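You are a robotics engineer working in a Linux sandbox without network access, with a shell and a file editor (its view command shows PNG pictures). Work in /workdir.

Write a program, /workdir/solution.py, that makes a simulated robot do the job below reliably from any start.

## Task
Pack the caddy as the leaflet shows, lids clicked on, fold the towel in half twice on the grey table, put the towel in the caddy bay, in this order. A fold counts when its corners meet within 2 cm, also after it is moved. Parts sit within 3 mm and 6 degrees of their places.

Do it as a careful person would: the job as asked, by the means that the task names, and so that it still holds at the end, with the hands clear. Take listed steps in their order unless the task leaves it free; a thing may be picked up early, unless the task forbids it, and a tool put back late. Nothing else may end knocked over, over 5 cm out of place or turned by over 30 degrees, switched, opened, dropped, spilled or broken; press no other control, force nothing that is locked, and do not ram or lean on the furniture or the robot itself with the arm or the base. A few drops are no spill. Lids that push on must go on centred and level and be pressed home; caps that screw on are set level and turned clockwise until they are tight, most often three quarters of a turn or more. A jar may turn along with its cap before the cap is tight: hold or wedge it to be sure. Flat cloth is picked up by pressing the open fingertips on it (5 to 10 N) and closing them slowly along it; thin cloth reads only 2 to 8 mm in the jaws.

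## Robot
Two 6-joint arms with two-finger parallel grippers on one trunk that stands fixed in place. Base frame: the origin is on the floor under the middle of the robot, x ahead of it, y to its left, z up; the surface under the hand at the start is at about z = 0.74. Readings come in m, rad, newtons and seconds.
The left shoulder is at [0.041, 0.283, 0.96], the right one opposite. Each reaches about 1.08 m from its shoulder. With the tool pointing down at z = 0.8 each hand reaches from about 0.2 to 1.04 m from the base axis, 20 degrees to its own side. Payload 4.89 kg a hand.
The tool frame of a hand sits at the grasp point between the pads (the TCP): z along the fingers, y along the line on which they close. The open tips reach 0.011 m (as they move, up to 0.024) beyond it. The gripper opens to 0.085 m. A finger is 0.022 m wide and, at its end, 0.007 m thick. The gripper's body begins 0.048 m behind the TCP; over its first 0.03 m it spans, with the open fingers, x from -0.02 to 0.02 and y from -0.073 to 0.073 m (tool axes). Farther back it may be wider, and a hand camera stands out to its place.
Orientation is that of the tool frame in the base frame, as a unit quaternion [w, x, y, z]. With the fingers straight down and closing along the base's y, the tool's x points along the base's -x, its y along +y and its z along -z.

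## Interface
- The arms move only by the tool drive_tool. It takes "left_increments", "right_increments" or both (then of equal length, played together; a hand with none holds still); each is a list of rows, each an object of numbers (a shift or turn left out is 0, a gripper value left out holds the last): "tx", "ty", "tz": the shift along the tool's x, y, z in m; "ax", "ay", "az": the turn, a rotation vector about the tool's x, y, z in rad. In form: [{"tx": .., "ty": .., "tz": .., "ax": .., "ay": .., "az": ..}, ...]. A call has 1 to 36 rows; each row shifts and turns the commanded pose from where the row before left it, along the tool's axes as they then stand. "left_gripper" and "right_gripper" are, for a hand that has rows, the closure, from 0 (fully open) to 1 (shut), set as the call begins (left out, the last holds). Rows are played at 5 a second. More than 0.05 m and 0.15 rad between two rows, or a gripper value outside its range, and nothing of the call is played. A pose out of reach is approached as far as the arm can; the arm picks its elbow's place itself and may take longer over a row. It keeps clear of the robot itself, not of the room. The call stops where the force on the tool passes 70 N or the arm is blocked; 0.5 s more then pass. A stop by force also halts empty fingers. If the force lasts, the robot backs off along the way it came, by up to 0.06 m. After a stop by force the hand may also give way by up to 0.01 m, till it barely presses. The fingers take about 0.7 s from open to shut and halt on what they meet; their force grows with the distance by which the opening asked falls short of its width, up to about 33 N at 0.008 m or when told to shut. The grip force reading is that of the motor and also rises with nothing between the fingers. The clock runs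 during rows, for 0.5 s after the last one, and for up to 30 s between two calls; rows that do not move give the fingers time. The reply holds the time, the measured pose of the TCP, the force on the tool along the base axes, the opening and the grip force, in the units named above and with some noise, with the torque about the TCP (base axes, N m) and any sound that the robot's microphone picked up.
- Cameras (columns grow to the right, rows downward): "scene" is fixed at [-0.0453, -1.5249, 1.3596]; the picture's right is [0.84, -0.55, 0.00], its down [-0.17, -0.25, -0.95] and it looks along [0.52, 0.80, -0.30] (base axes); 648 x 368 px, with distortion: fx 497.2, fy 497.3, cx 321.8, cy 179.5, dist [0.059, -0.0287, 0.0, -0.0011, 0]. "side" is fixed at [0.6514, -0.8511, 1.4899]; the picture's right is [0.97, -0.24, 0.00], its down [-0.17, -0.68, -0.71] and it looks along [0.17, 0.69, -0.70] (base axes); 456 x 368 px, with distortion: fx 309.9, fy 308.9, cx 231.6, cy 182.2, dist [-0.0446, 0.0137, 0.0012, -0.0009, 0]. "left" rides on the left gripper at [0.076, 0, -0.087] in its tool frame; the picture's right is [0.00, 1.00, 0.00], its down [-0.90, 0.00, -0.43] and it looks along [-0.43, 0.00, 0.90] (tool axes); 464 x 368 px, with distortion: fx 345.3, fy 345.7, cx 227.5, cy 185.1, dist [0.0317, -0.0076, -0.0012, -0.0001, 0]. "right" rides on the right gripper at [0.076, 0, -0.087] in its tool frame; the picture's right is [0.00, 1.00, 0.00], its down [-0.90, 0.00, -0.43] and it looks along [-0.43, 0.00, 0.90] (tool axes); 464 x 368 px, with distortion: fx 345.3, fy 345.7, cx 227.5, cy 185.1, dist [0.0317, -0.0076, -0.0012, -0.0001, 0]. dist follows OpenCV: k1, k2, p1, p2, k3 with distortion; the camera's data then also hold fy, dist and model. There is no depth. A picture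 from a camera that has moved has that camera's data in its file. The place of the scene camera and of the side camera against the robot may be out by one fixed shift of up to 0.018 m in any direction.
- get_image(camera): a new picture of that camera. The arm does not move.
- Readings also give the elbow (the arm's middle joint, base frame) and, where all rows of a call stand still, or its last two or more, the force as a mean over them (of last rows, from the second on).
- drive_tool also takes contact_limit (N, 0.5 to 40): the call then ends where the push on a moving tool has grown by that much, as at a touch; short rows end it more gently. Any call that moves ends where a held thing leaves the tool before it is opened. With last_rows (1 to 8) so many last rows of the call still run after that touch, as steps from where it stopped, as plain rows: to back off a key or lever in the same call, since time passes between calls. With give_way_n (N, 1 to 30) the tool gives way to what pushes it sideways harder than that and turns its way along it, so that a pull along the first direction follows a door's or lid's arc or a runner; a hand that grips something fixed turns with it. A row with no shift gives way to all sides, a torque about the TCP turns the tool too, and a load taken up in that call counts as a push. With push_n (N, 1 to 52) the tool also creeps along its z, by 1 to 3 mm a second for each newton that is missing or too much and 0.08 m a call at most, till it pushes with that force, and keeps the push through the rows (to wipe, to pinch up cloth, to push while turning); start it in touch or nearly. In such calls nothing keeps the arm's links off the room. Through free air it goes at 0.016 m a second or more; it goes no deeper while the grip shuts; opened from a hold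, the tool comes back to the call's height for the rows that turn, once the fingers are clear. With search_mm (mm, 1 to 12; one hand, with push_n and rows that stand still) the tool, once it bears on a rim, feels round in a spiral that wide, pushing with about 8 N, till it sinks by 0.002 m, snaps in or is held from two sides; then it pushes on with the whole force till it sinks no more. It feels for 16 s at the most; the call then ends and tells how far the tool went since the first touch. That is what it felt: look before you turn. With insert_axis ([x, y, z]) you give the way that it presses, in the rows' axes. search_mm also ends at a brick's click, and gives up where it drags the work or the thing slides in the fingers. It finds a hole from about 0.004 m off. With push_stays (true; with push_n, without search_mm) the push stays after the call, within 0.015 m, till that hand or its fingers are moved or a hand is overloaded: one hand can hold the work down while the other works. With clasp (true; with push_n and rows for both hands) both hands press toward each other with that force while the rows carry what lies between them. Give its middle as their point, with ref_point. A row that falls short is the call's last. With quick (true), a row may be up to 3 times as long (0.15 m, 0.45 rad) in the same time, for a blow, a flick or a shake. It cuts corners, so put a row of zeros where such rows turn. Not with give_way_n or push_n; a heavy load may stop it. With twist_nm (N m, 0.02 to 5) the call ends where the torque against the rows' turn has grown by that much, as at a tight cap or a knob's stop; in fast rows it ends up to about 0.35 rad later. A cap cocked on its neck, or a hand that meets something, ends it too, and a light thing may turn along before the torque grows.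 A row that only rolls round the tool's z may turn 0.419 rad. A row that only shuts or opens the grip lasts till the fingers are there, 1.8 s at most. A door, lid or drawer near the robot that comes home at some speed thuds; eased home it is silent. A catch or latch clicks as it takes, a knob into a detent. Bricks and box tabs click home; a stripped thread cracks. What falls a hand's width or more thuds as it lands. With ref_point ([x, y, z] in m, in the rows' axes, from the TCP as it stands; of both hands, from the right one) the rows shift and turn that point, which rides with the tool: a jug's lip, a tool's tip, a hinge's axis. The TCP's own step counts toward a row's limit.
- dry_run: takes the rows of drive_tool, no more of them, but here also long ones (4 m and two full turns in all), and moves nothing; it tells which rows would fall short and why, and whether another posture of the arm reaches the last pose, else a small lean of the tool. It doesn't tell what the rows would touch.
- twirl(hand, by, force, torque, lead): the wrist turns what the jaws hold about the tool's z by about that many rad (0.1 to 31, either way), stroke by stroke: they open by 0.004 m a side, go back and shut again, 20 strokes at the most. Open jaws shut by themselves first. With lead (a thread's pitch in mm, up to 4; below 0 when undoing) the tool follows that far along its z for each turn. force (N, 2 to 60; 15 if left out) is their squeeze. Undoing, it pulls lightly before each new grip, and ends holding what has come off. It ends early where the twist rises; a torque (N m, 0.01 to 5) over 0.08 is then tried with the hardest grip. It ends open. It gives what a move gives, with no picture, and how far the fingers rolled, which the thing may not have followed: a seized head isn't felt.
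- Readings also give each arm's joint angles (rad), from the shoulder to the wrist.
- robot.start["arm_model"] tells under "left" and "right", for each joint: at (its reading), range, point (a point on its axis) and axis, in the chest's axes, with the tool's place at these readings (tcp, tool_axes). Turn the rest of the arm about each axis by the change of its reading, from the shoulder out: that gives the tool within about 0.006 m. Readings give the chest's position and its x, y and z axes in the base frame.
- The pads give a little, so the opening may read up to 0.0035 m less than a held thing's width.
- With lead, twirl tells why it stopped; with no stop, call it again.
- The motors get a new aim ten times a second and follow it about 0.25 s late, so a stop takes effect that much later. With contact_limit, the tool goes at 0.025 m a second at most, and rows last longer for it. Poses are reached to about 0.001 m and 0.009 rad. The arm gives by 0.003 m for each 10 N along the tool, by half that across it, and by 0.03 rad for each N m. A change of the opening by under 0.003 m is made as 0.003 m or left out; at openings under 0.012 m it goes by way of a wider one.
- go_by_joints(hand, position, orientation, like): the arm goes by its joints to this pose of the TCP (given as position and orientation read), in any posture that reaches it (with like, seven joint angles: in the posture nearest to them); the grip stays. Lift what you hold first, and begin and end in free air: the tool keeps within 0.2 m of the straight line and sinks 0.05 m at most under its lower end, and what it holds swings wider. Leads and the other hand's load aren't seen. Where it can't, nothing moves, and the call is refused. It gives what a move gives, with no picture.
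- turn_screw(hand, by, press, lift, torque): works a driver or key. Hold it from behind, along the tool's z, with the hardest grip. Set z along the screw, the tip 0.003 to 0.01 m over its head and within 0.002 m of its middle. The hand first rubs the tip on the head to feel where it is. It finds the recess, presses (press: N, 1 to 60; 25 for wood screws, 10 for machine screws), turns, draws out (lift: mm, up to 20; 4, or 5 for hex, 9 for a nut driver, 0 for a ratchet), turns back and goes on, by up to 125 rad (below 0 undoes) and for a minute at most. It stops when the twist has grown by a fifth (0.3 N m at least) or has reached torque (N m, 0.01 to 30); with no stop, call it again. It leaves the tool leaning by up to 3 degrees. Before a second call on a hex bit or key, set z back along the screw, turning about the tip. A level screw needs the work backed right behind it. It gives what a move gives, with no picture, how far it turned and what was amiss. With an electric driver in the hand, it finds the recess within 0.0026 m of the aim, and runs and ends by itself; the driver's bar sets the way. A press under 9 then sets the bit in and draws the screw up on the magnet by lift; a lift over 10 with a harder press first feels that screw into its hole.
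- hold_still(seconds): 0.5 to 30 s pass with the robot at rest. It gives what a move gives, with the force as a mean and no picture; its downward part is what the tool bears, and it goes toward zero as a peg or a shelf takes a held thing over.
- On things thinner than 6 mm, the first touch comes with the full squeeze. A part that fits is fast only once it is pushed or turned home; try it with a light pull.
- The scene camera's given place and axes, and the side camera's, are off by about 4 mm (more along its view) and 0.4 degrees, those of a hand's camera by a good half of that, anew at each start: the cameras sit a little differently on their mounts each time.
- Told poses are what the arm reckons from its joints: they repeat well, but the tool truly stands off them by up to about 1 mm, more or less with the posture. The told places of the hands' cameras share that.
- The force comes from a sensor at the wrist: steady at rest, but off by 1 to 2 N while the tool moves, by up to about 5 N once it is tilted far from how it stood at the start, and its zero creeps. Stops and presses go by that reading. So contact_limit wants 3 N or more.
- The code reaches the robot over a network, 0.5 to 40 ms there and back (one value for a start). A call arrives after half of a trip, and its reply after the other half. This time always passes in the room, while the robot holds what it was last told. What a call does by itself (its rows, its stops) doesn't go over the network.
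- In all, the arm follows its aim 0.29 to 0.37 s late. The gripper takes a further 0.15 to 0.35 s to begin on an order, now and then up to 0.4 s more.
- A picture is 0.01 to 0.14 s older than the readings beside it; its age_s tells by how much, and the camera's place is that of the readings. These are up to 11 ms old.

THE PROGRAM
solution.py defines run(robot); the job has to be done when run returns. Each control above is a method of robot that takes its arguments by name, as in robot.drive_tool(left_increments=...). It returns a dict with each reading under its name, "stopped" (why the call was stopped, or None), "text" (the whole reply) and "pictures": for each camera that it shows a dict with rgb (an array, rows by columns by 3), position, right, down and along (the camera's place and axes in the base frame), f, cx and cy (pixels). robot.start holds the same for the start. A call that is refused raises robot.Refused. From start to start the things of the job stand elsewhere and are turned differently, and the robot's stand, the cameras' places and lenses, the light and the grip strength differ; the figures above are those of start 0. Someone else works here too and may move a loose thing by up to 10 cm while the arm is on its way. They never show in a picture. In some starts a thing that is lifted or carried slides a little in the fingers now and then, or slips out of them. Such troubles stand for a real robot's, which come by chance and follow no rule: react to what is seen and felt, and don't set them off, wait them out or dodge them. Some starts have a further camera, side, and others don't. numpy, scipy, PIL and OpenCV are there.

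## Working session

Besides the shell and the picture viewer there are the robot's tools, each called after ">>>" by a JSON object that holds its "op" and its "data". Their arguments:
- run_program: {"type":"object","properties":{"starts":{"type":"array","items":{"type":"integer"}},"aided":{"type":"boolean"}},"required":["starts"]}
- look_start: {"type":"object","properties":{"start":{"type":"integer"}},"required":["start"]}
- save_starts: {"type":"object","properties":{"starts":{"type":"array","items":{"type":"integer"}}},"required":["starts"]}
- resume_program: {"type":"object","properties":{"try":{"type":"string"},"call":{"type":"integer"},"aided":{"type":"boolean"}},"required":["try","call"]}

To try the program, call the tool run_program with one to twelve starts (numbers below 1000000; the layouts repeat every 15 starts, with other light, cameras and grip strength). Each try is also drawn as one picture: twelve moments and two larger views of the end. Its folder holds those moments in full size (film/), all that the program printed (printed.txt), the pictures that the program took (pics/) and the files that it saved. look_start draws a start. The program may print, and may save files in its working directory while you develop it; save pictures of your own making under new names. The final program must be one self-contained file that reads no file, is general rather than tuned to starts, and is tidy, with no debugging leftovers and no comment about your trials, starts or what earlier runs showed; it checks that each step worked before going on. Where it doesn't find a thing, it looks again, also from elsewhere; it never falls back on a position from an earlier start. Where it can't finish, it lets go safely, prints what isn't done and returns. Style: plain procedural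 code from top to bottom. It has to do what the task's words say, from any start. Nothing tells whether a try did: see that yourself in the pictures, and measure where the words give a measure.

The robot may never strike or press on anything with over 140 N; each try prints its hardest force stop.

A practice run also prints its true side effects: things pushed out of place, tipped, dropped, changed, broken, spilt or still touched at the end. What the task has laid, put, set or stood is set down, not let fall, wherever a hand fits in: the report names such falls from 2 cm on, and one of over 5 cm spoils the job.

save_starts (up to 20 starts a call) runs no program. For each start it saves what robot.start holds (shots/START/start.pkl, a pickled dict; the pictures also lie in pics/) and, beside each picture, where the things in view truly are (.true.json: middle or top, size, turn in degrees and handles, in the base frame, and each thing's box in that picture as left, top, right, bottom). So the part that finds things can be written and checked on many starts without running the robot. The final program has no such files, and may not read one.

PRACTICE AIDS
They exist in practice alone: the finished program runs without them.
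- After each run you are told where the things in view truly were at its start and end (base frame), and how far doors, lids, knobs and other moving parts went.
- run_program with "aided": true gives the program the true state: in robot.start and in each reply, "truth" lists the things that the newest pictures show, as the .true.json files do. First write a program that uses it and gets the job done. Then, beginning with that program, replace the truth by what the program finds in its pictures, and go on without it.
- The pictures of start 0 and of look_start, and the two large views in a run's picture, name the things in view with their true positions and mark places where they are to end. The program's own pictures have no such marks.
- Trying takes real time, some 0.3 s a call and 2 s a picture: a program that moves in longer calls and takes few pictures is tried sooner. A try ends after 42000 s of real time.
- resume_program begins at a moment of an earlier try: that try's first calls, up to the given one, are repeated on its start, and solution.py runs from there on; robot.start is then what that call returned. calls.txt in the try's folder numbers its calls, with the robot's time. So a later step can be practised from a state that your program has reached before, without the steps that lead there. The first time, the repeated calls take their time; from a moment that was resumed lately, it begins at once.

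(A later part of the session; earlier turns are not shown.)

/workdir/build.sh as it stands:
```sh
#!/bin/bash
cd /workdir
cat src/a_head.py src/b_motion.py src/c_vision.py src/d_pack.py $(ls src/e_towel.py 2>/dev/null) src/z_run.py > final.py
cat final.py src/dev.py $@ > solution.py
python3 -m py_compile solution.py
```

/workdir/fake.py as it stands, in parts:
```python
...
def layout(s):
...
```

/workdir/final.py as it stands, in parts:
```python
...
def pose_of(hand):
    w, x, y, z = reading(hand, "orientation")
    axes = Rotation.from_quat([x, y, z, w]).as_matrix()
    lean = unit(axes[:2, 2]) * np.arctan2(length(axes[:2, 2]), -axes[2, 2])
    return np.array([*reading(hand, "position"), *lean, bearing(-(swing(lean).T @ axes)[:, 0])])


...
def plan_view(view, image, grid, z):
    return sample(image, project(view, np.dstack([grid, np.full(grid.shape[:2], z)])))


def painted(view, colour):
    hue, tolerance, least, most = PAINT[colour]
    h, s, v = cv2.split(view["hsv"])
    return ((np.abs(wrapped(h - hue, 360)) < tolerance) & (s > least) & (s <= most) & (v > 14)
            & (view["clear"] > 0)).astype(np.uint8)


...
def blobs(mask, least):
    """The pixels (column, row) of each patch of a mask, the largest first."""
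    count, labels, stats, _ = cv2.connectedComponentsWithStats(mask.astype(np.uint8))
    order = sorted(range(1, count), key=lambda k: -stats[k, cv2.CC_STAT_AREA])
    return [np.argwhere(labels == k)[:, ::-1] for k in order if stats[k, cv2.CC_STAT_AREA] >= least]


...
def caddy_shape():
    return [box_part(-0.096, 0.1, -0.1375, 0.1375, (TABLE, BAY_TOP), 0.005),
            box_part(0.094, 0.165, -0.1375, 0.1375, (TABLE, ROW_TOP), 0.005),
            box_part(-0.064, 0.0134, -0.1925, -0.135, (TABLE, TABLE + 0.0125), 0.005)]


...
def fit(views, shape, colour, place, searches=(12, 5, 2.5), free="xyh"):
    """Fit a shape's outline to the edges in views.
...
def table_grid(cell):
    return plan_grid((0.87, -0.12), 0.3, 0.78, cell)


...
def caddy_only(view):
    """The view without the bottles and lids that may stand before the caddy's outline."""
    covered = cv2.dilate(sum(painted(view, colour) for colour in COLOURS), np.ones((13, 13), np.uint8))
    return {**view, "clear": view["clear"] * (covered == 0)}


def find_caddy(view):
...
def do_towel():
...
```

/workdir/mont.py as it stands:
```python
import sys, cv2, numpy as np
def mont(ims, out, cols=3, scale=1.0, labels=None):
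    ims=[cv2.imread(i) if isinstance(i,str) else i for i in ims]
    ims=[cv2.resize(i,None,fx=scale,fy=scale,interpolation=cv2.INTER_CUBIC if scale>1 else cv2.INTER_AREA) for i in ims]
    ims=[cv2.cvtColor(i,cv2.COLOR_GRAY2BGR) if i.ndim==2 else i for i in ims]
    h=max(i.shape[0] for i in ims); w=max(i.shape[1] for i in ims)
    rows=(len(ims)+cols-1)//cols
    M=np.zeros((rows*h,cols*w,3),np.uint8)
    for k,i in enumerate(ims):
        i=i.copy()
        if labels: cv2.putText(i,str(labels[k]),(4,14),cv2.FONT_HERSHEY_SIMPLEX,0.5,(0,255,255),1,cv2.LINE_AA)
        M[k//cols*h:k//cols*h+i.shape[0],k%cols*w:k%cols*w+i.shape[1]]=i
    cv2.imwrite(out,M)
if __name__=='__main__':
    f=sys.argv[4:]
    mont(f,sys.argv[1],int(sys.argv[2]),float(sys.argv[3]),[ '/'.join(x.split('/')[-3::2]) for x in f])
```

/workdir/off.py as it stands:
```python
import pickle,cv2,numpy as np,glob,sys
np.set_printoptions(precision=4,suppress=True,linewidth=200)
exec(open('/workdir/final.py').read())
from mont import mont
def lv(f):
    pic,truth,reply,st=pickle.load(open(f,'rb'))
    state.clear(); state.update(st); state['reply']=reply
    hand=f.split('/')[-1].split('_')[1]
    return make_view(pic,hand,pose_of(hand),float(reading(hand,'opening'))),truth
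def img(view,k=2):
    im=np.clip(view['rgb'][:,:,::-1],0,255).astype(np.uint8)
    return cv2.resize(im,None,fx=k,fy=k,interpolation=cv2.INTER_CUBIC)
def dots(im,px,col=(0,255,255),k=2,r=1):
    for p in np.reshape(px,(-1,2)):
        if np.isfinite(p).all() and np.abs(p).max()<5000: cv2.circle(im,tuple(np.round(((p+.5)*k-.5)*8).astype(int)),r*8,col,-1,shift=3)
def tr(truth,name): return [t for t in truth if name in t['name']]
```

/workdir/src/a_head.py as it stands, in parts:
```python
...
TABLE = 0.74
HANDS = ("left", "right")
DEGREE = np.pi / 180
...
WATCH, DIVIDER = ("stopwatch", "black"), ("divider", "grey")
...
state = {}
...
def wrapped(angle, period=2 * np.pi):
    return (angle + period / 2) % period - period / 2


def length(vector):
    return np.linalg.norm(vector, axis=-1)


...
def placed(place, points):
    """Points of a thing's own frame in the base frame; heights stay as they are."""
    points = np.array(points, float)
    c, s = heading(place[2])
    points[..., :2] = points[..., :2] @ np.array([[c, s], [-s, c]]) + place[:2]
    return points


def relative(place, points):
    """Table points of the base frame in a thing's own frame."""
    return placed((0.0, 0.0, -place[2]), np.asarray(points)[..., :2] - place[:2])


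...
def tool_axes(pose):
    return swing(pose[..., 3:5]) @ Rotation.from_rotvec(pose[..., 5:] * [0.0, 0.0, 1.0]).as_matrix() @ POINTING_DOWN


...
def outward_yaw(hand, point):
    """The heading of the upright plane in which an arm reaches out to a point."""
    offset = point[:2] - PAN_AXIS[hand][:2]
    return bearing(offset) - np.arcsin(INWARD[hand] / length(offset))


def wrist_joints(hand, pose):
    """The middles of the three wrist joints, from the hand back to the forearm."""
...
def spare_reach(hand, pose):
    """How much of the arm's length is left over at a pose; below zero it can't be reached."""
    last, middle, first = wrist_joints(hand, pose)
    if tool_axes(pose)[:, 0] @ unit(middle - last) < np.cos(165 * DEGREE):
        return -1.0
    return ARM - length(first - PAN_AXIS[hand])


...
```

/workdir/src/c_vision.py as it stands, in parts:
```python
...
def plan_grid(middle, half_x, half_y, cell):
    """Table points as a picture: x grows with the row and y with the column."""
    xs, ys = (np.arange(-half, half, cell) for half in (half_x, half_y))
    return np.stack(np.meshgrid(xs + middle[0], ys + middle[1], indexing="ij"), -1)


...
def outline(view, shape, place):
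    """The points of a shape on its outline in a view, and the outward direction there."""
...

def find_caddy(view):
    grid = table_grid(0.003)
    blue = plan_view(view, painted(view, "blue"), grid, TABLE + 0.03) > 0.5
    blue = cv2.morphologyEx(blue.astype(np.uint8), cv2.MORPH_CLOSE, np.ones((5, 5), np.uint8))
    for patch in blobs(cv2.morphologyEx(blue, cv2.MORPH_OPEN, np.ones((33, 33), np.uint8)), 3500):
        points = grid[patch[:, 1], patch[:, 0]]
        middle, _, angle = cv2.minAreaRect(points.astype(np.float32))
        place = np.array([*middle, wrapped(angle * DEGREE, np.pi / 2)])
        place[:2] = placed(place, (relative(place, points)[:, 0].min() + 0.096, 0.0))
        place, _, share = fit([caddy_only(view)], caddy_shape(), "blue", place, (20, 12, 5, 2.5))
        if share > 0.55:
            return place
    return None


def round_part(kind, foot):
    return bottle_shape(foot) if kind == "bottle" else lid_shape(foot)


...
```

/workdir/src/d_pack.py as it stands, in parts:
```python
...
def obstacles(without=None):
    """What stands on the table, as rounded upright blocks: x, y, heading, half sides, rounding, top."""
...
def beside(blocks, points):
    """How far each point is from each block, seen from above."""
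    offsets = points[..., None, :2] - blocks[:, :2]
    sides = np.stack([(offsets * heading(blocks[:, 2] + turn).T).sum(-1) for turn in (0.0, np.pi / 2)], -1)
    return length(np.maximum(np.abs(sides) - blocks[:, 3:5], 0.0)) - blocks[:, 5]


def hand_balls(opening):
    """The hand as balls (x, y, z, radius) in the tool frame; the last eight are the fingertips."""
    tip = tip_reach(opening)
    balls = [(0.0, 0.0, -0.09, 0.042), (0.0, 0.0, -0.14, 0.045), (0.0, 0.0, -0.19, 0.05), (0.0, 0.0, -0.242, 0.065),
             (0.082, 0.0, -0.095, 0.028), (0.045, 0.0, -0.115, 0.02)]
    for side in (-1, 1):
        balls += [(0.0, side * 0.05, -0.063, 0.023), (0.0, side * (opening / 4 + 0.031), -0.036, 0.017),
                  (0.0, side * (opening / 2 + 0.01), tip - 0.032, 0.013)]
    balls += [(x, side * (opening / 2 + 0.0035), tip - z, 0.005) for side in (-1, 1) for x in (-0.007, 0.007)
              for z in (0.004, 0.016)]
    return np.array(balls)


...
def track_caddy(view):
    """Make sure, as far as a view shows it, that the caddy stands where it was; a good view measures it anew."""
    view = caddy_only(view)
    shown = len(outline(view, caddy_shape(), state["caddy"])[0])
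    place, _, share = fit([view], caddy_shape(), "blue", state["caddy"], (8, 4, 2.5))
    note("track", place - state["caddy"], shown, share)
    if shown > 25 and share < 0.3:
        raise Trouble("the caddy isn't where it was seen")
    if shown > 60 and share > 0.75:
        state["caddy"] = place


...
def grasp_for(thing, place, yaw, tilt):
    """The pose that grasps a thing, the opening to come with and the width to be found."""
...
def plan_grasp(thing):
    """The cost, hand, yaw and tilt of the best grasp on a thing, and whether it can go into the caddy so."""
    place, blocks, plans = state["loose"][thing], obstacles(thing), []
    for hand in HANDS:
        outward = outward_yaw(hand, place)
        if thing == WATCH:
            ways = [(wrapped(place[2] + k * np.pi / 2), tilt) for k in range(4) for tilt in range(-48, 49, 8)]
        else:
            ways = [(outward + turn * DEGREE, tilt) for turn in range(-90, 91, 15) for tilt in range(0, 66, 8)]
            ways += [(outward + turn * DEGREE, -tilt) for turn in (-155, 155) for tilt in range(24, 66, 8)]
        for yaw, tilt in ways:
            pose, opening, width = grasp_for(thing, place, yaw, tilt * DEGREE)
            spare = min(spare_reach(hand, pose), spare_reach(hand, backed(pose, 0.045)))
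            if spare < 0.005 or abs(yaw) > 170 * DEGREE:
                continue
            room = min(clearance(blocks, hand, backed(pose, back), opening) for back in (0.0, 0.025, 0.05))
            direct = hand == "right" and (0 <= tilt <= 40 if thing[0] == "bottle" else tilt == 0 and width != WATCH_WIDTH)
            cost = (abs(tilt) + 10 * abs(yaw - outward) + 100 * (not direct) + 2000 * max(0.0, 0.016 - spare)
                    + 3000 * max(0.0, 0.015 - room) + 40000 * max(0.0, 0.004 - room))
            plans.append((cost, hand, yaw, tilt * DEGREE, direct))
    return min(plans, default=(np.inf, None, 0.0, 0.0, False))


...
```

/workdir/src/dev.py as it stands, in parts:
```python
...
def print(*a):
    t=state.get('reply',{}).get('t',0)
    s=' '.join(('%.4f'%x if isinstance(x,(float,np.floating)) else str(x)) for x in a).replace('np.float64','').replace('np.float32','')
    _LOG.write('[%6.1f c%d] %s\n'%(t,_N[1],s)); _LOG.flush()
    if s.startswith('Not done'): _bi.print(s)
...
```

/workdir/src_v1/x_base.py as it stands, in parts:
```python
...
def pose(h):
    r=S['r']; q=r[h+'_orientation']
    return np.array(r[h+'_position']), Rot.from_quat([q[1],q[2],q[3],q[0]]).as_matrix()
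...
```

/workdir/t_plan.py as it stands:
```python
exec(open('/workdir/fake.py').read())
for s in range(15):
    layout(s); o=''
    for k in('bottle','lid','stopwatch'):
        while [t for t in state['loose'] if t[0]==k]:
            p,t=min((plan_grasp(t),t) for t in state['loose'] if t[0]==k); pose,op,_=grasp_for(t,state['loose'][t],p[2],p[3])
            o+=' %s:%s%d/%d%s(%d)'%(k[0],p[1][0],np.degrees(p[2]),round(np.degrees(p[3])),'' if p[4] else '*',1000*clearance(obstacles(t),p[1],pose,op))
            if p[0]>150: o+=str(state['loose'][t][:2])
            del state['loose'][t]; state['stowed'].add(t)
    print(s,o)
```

```bash
cd /workdir; cat > t_x.py <<'E'
exec(open('/workdir/fake.py').read())
def why(blocks, hand, pose, opening):
    balls = hand_balls(opening)
    points = np.vstack([wrist_joints(hand, pose)[1:], pose[:3] + balls[:, :3] @ tool_axes(pose).T])
    radii = np.array([0.065, 0.075, *balls[:, 3]])
    level, above = beside(blocks, points), points[:, 2:] - blocks[:, 6]
    ap = np.where((level > 0) & (above > 0), np.hypot(level, above), np.maximum(level, above))-radii[:,None]
    i,j=np.unravel_index(ap.argmin(),ap.shape); t=(points[:, 2] - radii - TABLE)[:-8]
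    return 'ball',i,'block',j,round(ap.min(),3),'table',t.argmin(),round(t.min(),3)
layout(8); t=[k for k,v in state['loose'].items() if v[0]>1.03 and k[0]=='lid'][0]
for k in list(state['loose']):
    if k!=t and k!=WATCH: state['stowed'].add(k); del state['loose'][k]
pl=state['loose'][t]
for h in HANDS:
  o=outward_yaw(h,pl)
  for turn,sg in((0,1),(30,1),(-30,1),(155,-1),(-155,-1)):
    for tilt in (32,40,48,56):
        p,op,_=grasp_for(t,pl,o+turn*DEGREE,sg*tilt*DEGREE)
        if spare_reach(h,p)>-0.01 or spare_reach(h,p)==-1: print(h,turn,tilt,round(spare_reach(h,p),3),why(obstacles(t),h,p,op))
for s in (3,10):
    layout(s)
    for k in list(state['loose']):
        if k!=WATCH: state['stowed'].add(k); del state['loose'][k]
    c,h,y,ti,d=plan_grasp(WATCH); p,op,_=grasp_for(WATCH,state['loose'][WATCH],y,ti); print(s,state['loose'][WATCH],state['rack'],why(obstacles(WATCH),h,p,op))
E
python3 t_x.py
```

```text
left 0 40 -0.001 ('ball', np.int64(1), 'block', np.int64(39), np.float64(0.024), 'table', np.int64(6), np.float64(0.019))
left 0 48 0.01 ('ball', np.int64(1), 'block', np.int64(39), np.float64(-0.004), 'table', np.int64(6), np.float64(0.0))
left 0 56 0.015 ('ball', np.int64(0), 'block', np.int64(32), np.float64(-0.035), 'table', np.int64(6), np.float64(-0.019))
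left -30 40 -0.008 ('ball', np.int64(1), 'block', np.int64(36), np.float64(0.03), 'table', np.int64(6), np.float64(0.019))
left -30 48 0.003 ('ball', np.int64(1), 'block', np.int64(35), np.float64(-0.004), 'table', np.int64(6), np.float64(0.0))
left -30 56 0.007 ('ball', np.int64(1), 'block', np.int64(35), np.float64(-0.042), 'table', np.int64(6), np.float64(-0.019))
left 155 40 -0.004 ('ball', np.int64(1), 'block', np.int64(37), np.float64(0.028), 'table', np.int64(10), np.float64(0.025))
left 155 48 0.007 ('ball', np.int64(1), 'block', np.int64(36), np.float64(-0.007), 'table', np.int64(10), np.float64(0.022))
left 155 56 0.012 ('ball', np.int64(1), 'block', np.int64(36), np.float64(-0.044), 'table', np.int64(1), np.float64(0.006))
right 0 40 0.004 ('ball', np.int64(1), 'block', np.int64(16), np.float64(-0.004), 'table', np.int64(6), np.float64(0.019))
right 0 48 0.016 ('ball', np.int64(1), 'block', np.int64(16), np.float64(-0.004), 'table', np.int64(6), np.float64(0.0))
right 0 56 0.021 ('ball', np.int64(1), 'block', np.int64(3), np.float64(-0.02), 'table', np.int64(6), np.float64(-0.019))
right 30 40 -0.002 ('ball', np.int64(1), 'block', np.int64(16), np.float64(-0.064), 'table', np.int64(6), np.float64(0.019))
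right 30 48 0.009 ('ball', np.int64(1), 'block', np.int64(16), np.float64(-0.087), 'table', np.int64(6), np.float64(0.0))
right 30 56 0.013 ('ball', np.int64(1), 'block', np.int64(16), np.float64(-0.084), 'table', np.int64(6), np.float64(-0.019))
right 155 56 -0.01 ('ball', np.int64(0), 'block', np.int64(18), np.float64(0.01), 'table', np.int64(1), np.float64(0.006))
right -155 40 0.001 ('ball', np.int64(1), 'block', np.int64(16), np.float64(-0.062), 'table', np.int64(10), np.float64(0.025))
right -155 48 0.013 ('ball', np.int64(1), 'block', np.int64(16), np.float64(-0.074), 'table', np.int64(10), np.float64(0.022))
right -155 56 0.017 ('ball', np.int64(1), 'block', np.int64(16), np.float64(-0.075), 'table', np.int64(1), np.float64(0.006))
3 [ 0.973 -0.537  1.71 ] [ 0.965 -0.41   0.   ] ('ball', np.int64(9), 'block', np.int64(3), np.float64(0.003), 'table', np.int64(13), np.float64(0.028))
10 [ 0.961 -0.438  1.187] [ 0.965 -0.31   0.   ] ('ball', np.int64(12), 'block', np.int64(3), np.float64(0.006), 'table', np.int64(10), np.float64(0.026))
```

```bash
cd /workdir; python3 - <<'E'
p='/workdir/src/d_pack.py'; s=open(p).read()
s=s.replace("radii = np.array([0.065, 0.075, *balls[:, 3]])","radii = np.array([0.06, 0.06, *balls[:, 3]])").replace("(0.0, 0.0, -0.242, 0.065)","(0.0, 0.0, -0.242, 0.06)")
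s=s.replace("for turn in range(-90, 91, 15) for tilt in range(0, 66, 8)]","for turn in range(-90, 91, 15)\n                    for tilt in (0, 8, 16, 24, 32, 40, 44, 48, 52, 56, 60)]")
s=s.replace("for tilt in range(24, 66, 8)]","for tilt in range(24, 61, 4)]")
open(p,'w').write(s)
E
./build.sh; python3 t_plan.py | grep -e '^1 ' -e '^8 ' -e '^2 '
cat > t_towel.py <<'E'
exec(open('/workdir/fake.py').read())
look=lambda h:None
def true_corners(tag):
    ym=0.1
    c={'heap':np.array(state['tw']['own_corners'])[:,:2],'laid1':[[.7,.1],[.72,-.05],[.75,.2],[.72,.42]],'laid2':[[.66,0.0],[.87,-.14],[.66,.2],[.87,.34]],
       'flat':[[.89,-.1],[.63,-.1],[.63,.3],[.89,.3]],'fold1':[[.63,-.1],[.63,-.1],[.63,.3],[.63,.3]]}.get(tag,np.zeros((4,2)))
    return np.c_[np.array(c),np.zeros(4)]
for s in (0,9,11,4):
    layout(s); do_towel(); print(s,state['robot'].t)
E
python3 t_towel.py | uniq | head -40
cat > t_c.py <<'E'
exec(open('/workdir/off.py').read())
note=print
import os
n=0;bad=0
for f in sorted(glob.glob('runs/006_start*/*_right_search_for.pkl')):
    v,t=lv(f)
    b=tr(t,'caddy bay')
    if not b or pose_of('right')[2]<1.08 or abs(pose_of('right')[1]-b[0]['top'][1])>.13 or state['held']: continue
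    p=find_caddy(v); n+=1
    if p is None or length(p[:2]-b[0]['top'][:2])>.004: print(f,p,b[0]['top'],pose_of('right')); bad+=1
print(n,bad)
for f in sorted(glob.glob('runs/006_start[0-3]/*_right_hover_at.pkl')):
    v,t=lv(f); print(f[9:20],state['held'] and (state['held']['thing'][0],round(np.degrees(length(pose_of('right')[3:5])))),end=' ')
    try: track_caddy(v)
    except Trouble as e: print(e)
E
python3 t_c.py
```

```text
1  b:r23/0(105) b:r0/16(66) b:r15/24(76) b:l-13/56*(90)[1.068 0.045] l:r9/0(26) l:r10/0(25) l:r15/0(26) l:r-40/0(16) s:r60/24*(22)
2  b:r21/0(100) b:r23/8(85) b:r12/24(86) b:l-12/44*(106) l:r7/0(26) l:r13/0(26) l:r17/0(26) l:r27/0(26) s:r-6/8*(14)
8  b:r9/0(97) b:r23/8(79) b:r3/16(63) b:r9/40(74) l:r16/0(26) l:r68/0(21) l:r13/8*(27) l:r15/44*(9)[ 1.032 -0.007] s:r21/8*(27)
0 117.00000000000001
9 116.80000000000003
11 116.20000000000003
4 114.60000000000004
runs/006_start0/304_right_search_for.pkl None [0.73, -0.375, 0.744] [ 0.6985 -0.4498  1.1996  0.006   0.002   0.004 ]
runs/006_start0/309_right_search_for.pkl None [0.73, -0.375, 0.744] [ 0.6998 -0.4508  1.1999 -0.002   0.     -0.    ]
runs/006_start1/315_right_search_for.pkl None [0.727, -0.417, 0.744] [ 0.7001 -0.45    1.2005 -0.002  -0.004   0.004 ]
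runs/006_start1/333_right_search_for.pkl None [0.727, -0.417, 0.744] [ 0.6994 -0.4515  1.1993  0.002   0.006   0.004 ]
runs/006_start10/003_right_search_for.pkl [ 0.7272 -0.3396 -0.0233] [0.731, -0.341, 0.744] [ 0.6999 -0.4502  1.1997  0.006   0.002   0.006 ]
runs/006_start12/003_right_search_for.pkl [ 0.7182 -0.3728  0.1097] [0.724, -0.372, 0.744] [ 0.7004 -0.4503  1.2    -0.002   0.002  -0.    ]
runs/006_start12/342_right_search_for.pkl None [0.722, -0.371, 0.744] [ 0.7002 -0.4506  1.1997  0.004   0.      0.004 ]
runs/006_start9/003_right_search_for.pkl [ 0.713  -0.5009  0.0144] [0.716, -0.497, 0.744] [ 0.7009 -0.4497  1.1999  0.      0.     -0.    ]
runs/006_start9/327_right_search_for.pkl None [0.716, -0.498, 0.744] [ 0.6989 -0.4507  1.2003  0.002   0.002  -0.002 ]
runs/006_start9/353_right_search_for.pkl None [0.716, -0.498, 0.744] [ 0.7012 -0.4496  1.2002 -0.004   0.002   0.004 ]
23 10
start0/030_ None track [ 0.0006 -0.0001 -0.0035] 62 0.9682539682539683
start0/052_ None track [-0.0005  0.0008  0.0009] 57 0.9285714285714286
start0/074_ None track [-0.0003 -0.0007  0.0018] 58 0.9322033898305084
start0/094_ ('bottle', 0) track [ 0.     -0.0047 -0.0002] 85 1.0
start0/096_ ('bottle', 0) track [0.0001 0.0001 0.0006] 86 1.0
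start0/111_ ('bottle', 0) track [ 0.0005 -0.0007  0.0001] 34 0.9428571428571428
start0/129_ ('bottle', 16) track [-0.0013  0.001  -0.0035] 26 1.0
start0/145_ ('bottle', 24) track [0. 0. 0.] 8 0.0
start0/187_ ('lid', 0) track [-0.0002  0.     -0.0016] 41 1.0
start0/213_ ('lid', 0) track [ 0.0006  0.0002 -0.0012] 43 0.9534883720930233
start0/236_ ('lid', 0) track [-0.     -0.0003 -0.0013] 18 0.9444444444444444
start0/240_ ('lid', 0) track [ 0.      0.     -0.0017] 19 0.9473684210526315
start0/244_ ('lid', 0) track [-0.     -0.0001 -0.0013] 19 0.8947368421052632
start0/273_ ('lid', 1) track [ 0.0004  0.0003 -0.001 ] 40 1.0
start1/030_ None track [ 0.0001 -0.0003 -0.001 ] 62 0.967741935483871
start1/052_ None track [-0.0004  0.0004  0.0013] 56 0.9821428571428571
start1/074_ None track [-0.0025 -0.0009 -0.0029] 49 0.9433962264150944
start1/094_ ('bottle', 0) track [-0.0001  0.0004  0.0009] 83 1.0
start1/112_ ('bottle', 16) track [-0.0003  0.0003 -0.0002] 40 0.975
start1/137_ ('bottle', 24) track [-0.0005 -0.0006  0.0007] 18 0.6666666666666666
start1/227_ ('lid', 0) track [-0.0002 -0.0001 -0.001 ] 55 1.0
start1/250_ ('lid', 0) track [ 0.0003 -0.0005 -0.0018] 71 0.9710144927536232
start1/276_ ('lid', 0) track [-0.     -0.0001 -0.0005] 80 0.9876543209876543
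start1/301_ ('lid', 0) track [ 0.0003 -0.0001 -0.0011] 52 0.6078431372549019
start1/345_ ('watch', 0) track [ 0.0003 -0.     -0.0029] 66 0.6212121212121212
start3/030_ None track [-0.0004  0.0005 -0.0007] 62 0.967741935483871
start3/050_ None track [ 0.0001 -0.0007  0.0012] 55 0.9454545454545454
start3/072_ None track [ 0.0005 -0.0002  0.0021] 59 0.9310344827586207
start3/244_ ('lid', 0) track [ 0.0001  0.0008 -0.0001] 68 1.0
start3/267_ ('lid', 0) track [-0.0006 -0.0007 -0.0055] 70 0.9714285714285714
start3/293_ ('lid', 0) track [0.001  0.001  0.0052] 89 1.0
start3/317_ ('lid', 0) track [-0.0006 -0.0006 -0.0003] 90 0.9666666666666667
start3/354_ ('watch', 0) track [-0.0013  0.0003  0.0012] 57 0.7368421052631579
```

```bash
cd /workdir; sed -i 's/if shown > 60 and share > 0.75:/if shown > 45 and share > 0.75:/' src/d_pack.py; cat > t_c.py <<'E'
exec(open('/workdir/off.py').read())
ims=[]
for f in ('runs/006_start0/304_right_search_for.pkl','runs/006_start1/315_right_search_for.pkl','runs/006_start9/327_right_search_for.pkl'):
    v,t=lv(f); im=img(v,1); ims+=[im,painted(v,'blue')*255]
    grid = table_grid(0.003)
    blue = plan_view(v, painted(v, "blue"), grid, TABLE + 0.03) > 0.5
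    blue = cv2.morphologyEx(blue.astype(np.uint8), cv2.MORPH_CLOSE, np.ones((5, 5), np.uint8))
    for patch in blobs(cv2.morphologyEx(blue, cv2.MORPH_OPEN, np.ones((33, 33), np.uint8)), 1000):
        points = grid[patch[:, 1], patch[:, 0]]
        middle, sides, angle = cv2.minAreaRect(points.astype(np.float32))
        place = np.array([*middle, wrapped(angle * DEGREE, np.pi / 2)])
        place[:2] = placed(place, (relative(place, points)[:, 0].min() + 0.096, 0.0))
        print(len(patch),sides,place,state['caddy'],fit([caddy_only(v)], caddy_shape(), "blue", place, (20, 12, 5, 2.5)))
mont(ims,'v/a.png',2,1)
E
python3 t_c.py
```

```text
2054 (0.12600000202655792, 0.14399999380111694) [ 0.792 -0.303  0.   ] [ 0.7306 -0.374  -0.1125] (array([ 0.8391, -0.3343, -0.1191]), np.float64(0.0), np.float64(0.09883720930232558))
2040 (0.0989999771118164, 0.1769999861717224) [ 0.744  -0.4665  0.    ] [ 0.7306 -0.374  -0.1125] (array([ 0.7385, -0.4669,  0.0617]), np.float64(0.0), np.float64(0.05056179775280899))
3974 (0.20099994540214539, 0.18299999833106995) [ 0.726  -0.4665  0.    ] [ 0.7266 -0.416  -0.081 ] (array([ 0.7222, -0.4662, -0.0798]), np.float64(0.0), np.float64(0.4775510204081633))
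3883 (0.1769999861717224, 0.1980000138282776) [ 0.72   -0.5505  0.    ] [ 0.7161 -0.4984  0.0118] (array([ 0.7164, -0.5505,  0.0136]), np.float64(0.0), np.float64(0.4083333333333333))
```

View /workdir/v/a.png

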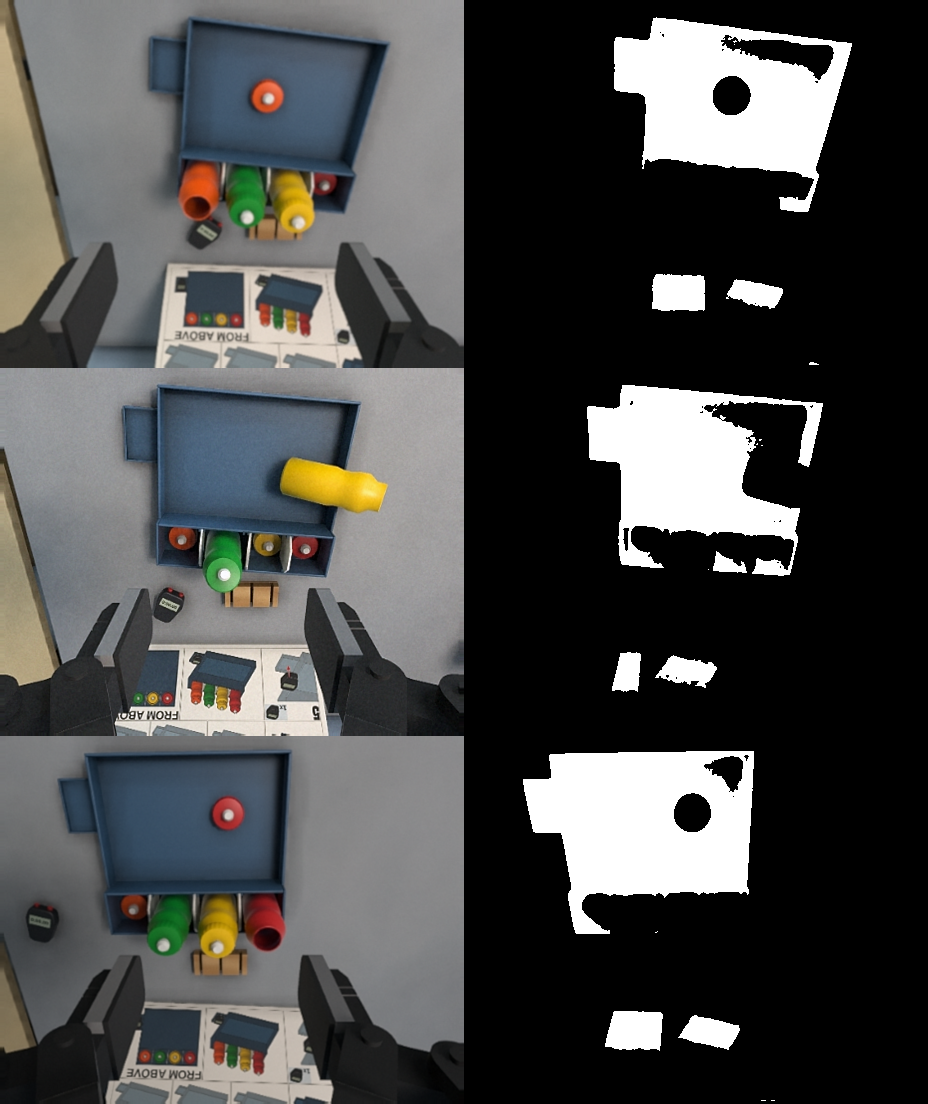

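```bash
cd /workdir; python3 - <<'E'
p='/workdir/src/c_vision.py'; s=open(p).read()
a=s.index('def find_caddy'); b=s.index('def round_part')
s=s[:a]+'''def find_caddy(view):
    """The caddy's place: blue just inside its outline and not just outside."""
    view, grid, guesses = caddy_only(view), table_grid(0.005), []
    blue, clear = (plan_view(view, image, grid, TABLE + 0.03) for image in (painted(view, "blue"), view["clear"]))
    for angle in np.arange(-30, 31, 4) * DEGREE:
        points = relative((0.0, 0.0, angle), plan_grid((0.0, 0.0), 0.25, 0.25, 0.005))
        outside = (np.abs(points - (0.0345, 0.0)) - (0.1305, 0.1375)).max(-1)
        scores = cv2.filter2D(2 * blue - clear, -1, -np.sign(outside) * (np.abs(outside) < 0.03),
                              borderType=cv2.BORDER_CONSTANT)
        guesses.append((scores.max(), *grid[np.unravel_index(np.argmax(scores), scores.shape)], angle))
    place, _, share = fit([view], caddy_shape(), "blue", max(guesses)[1:], (16, 10, 5, 2.5))
    return place if share > 0.55 and len(outline(view, caddy_shape(), place)[0]) > 110 else None


'''+s[b:]
open(p,'w').write(s)
E
./build.sh; cat > t_c.py <<'E'
exec(open('/workdir/off.py').read())
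n=0;none=0
for f in sorted(glob.glob('runs/006_start*/*_right_search_for.pkl')+glob.glob('runs/006_start*/*_right_locate.pkl')[::5]):
    v,t=lv(f)
    b=tr(t,'caddy bay'); p=find_caddy(v); n+=1
    good=b and pose_of('right')[2]>1.08 and abs(pose_of('right')[1]-b[0]['top'][1])<.15 and pose_of('right')[0]<.75 and not state['held']
    if p is None:
        none+=1
        if good: print('MISS',f,pose_of('right'))
    elif not b or length(p[:2]-b[0]['top'][:2])>(.003 if state['mount']['right'].any() else .008): print(f,p,b and b[0]['top'],pose_of('right'))
print(n,none)
E
python3 t_c.py
```

```text
MISS runs/006_start11/100_right_locate.pkl [ 0.7394 -0.1602  1.1806  0.1762 -0.0005 -0.006 ]
MISS runs/006_start11/190_right_locate.pkl [ 0.7406 -0.1595  1.1806  0.1703  0.002   0.    ]
MISS runs/006_start11/246_right_locate.pkl [ 0.739  -0.1602  1.1805  0.1782 -0.0002 -0.002 ]
MISS runs/006_start5/346_right_locate.pkl [ 0.74   -0.1599  1.1792  0.1723 -0.0064 -0.004 ]
MISS runs/006_start5/357_right_search_for.pkl [ 0.7001 -0.4507  1.1995 -0.     -0.004  -0.006 ]
MISS runs/006_start6/301_right_search_for.pkl [ 0.7005 -0.4509  1.1997 -0.004   0.002   0.002 ]
runs/006_start9/349_right_search_for.pkl [ 0.7191 -0.4975  0.0074] [0.716, -0.498, 0.744] [ 0.6015 -0.3496  1.249  -0.1782  0.0036  0.004 ]
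runs/006_start9/363_right_search_for.pkl [ 0.7195 -0.4978  0.0079] [0.716, -0.498, 0.744] [ 0.6005 -0.349   1.2511 -0.1762 -0.0044  0.004 ]
253 182
```

```bash
cd /workdir; sed -i 's/place)\[0\]) > 110 else None/place)[0]) > 80 else None/' src/c_vision.py; ./build.sh; python3 t_c.py
```

```text
MISS runs/006_start11/100_right_locate.pkl [ 0.7394 -0.1602  1.1806  0.1762 -0.0005 -0.006 ]
MISS runs/006_start11/190_right_locate.pkl [ 0.7406 -0.1595  1.1806  0.1703  0.002   0.    ]
MISS runs/006_start11/246_right_locate.pkl [ 0.739  -0.1602  1.1805  0.1782 -0.0002 -0.002 ]
runs/006_start5/145_right_search_for.pkl [ 0.715  -0.3091 -0.0056] [0.74, -0.31, 0.744] [ 0.738  -0.3193  1.1006  0.004  -0.002   0.    ]
MISS runs/006_start5/346_right_locate.pkl [ 0.74   -0.1599  1.1792  0.1723 -0.0064 -0.004 ]
MISS runs/006_start5/357_right_search_for.pkl [ 0.7001 -0.4507  1.1995 -0.     -0.004  -0.006 ]
MISS runs/006_start6/301_right_search_for.pkl [ 0.7005 -0.4509  1.1997 -0.004   0.002   0.002 ]
runs/006_start8/092_right_locate.pkl [ 0.7279 -0.3969 -0.0665] [0.726, -0.389, 0.744] [ 0.7407 -0.1592  1.1808  0.1723 -0.0025 -0.006 ]
runs/006_start9/349_right_search_for.pkl [ 0.7191 -0.4975  0.0074] [0.716, -0.498, 0.744] [ 0.6015 -0.3496  1.249  -0.1782  0.0036  0.004 ]
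runs/006_start9/363_right_search_for.pkl [ 0.7195 -0.4978  0.0079] [0.716, -0.498, 0.744] [ 0.6005 -0.349   1.2511 -0.1762 -0.0044  0.004 ]
253 165
```

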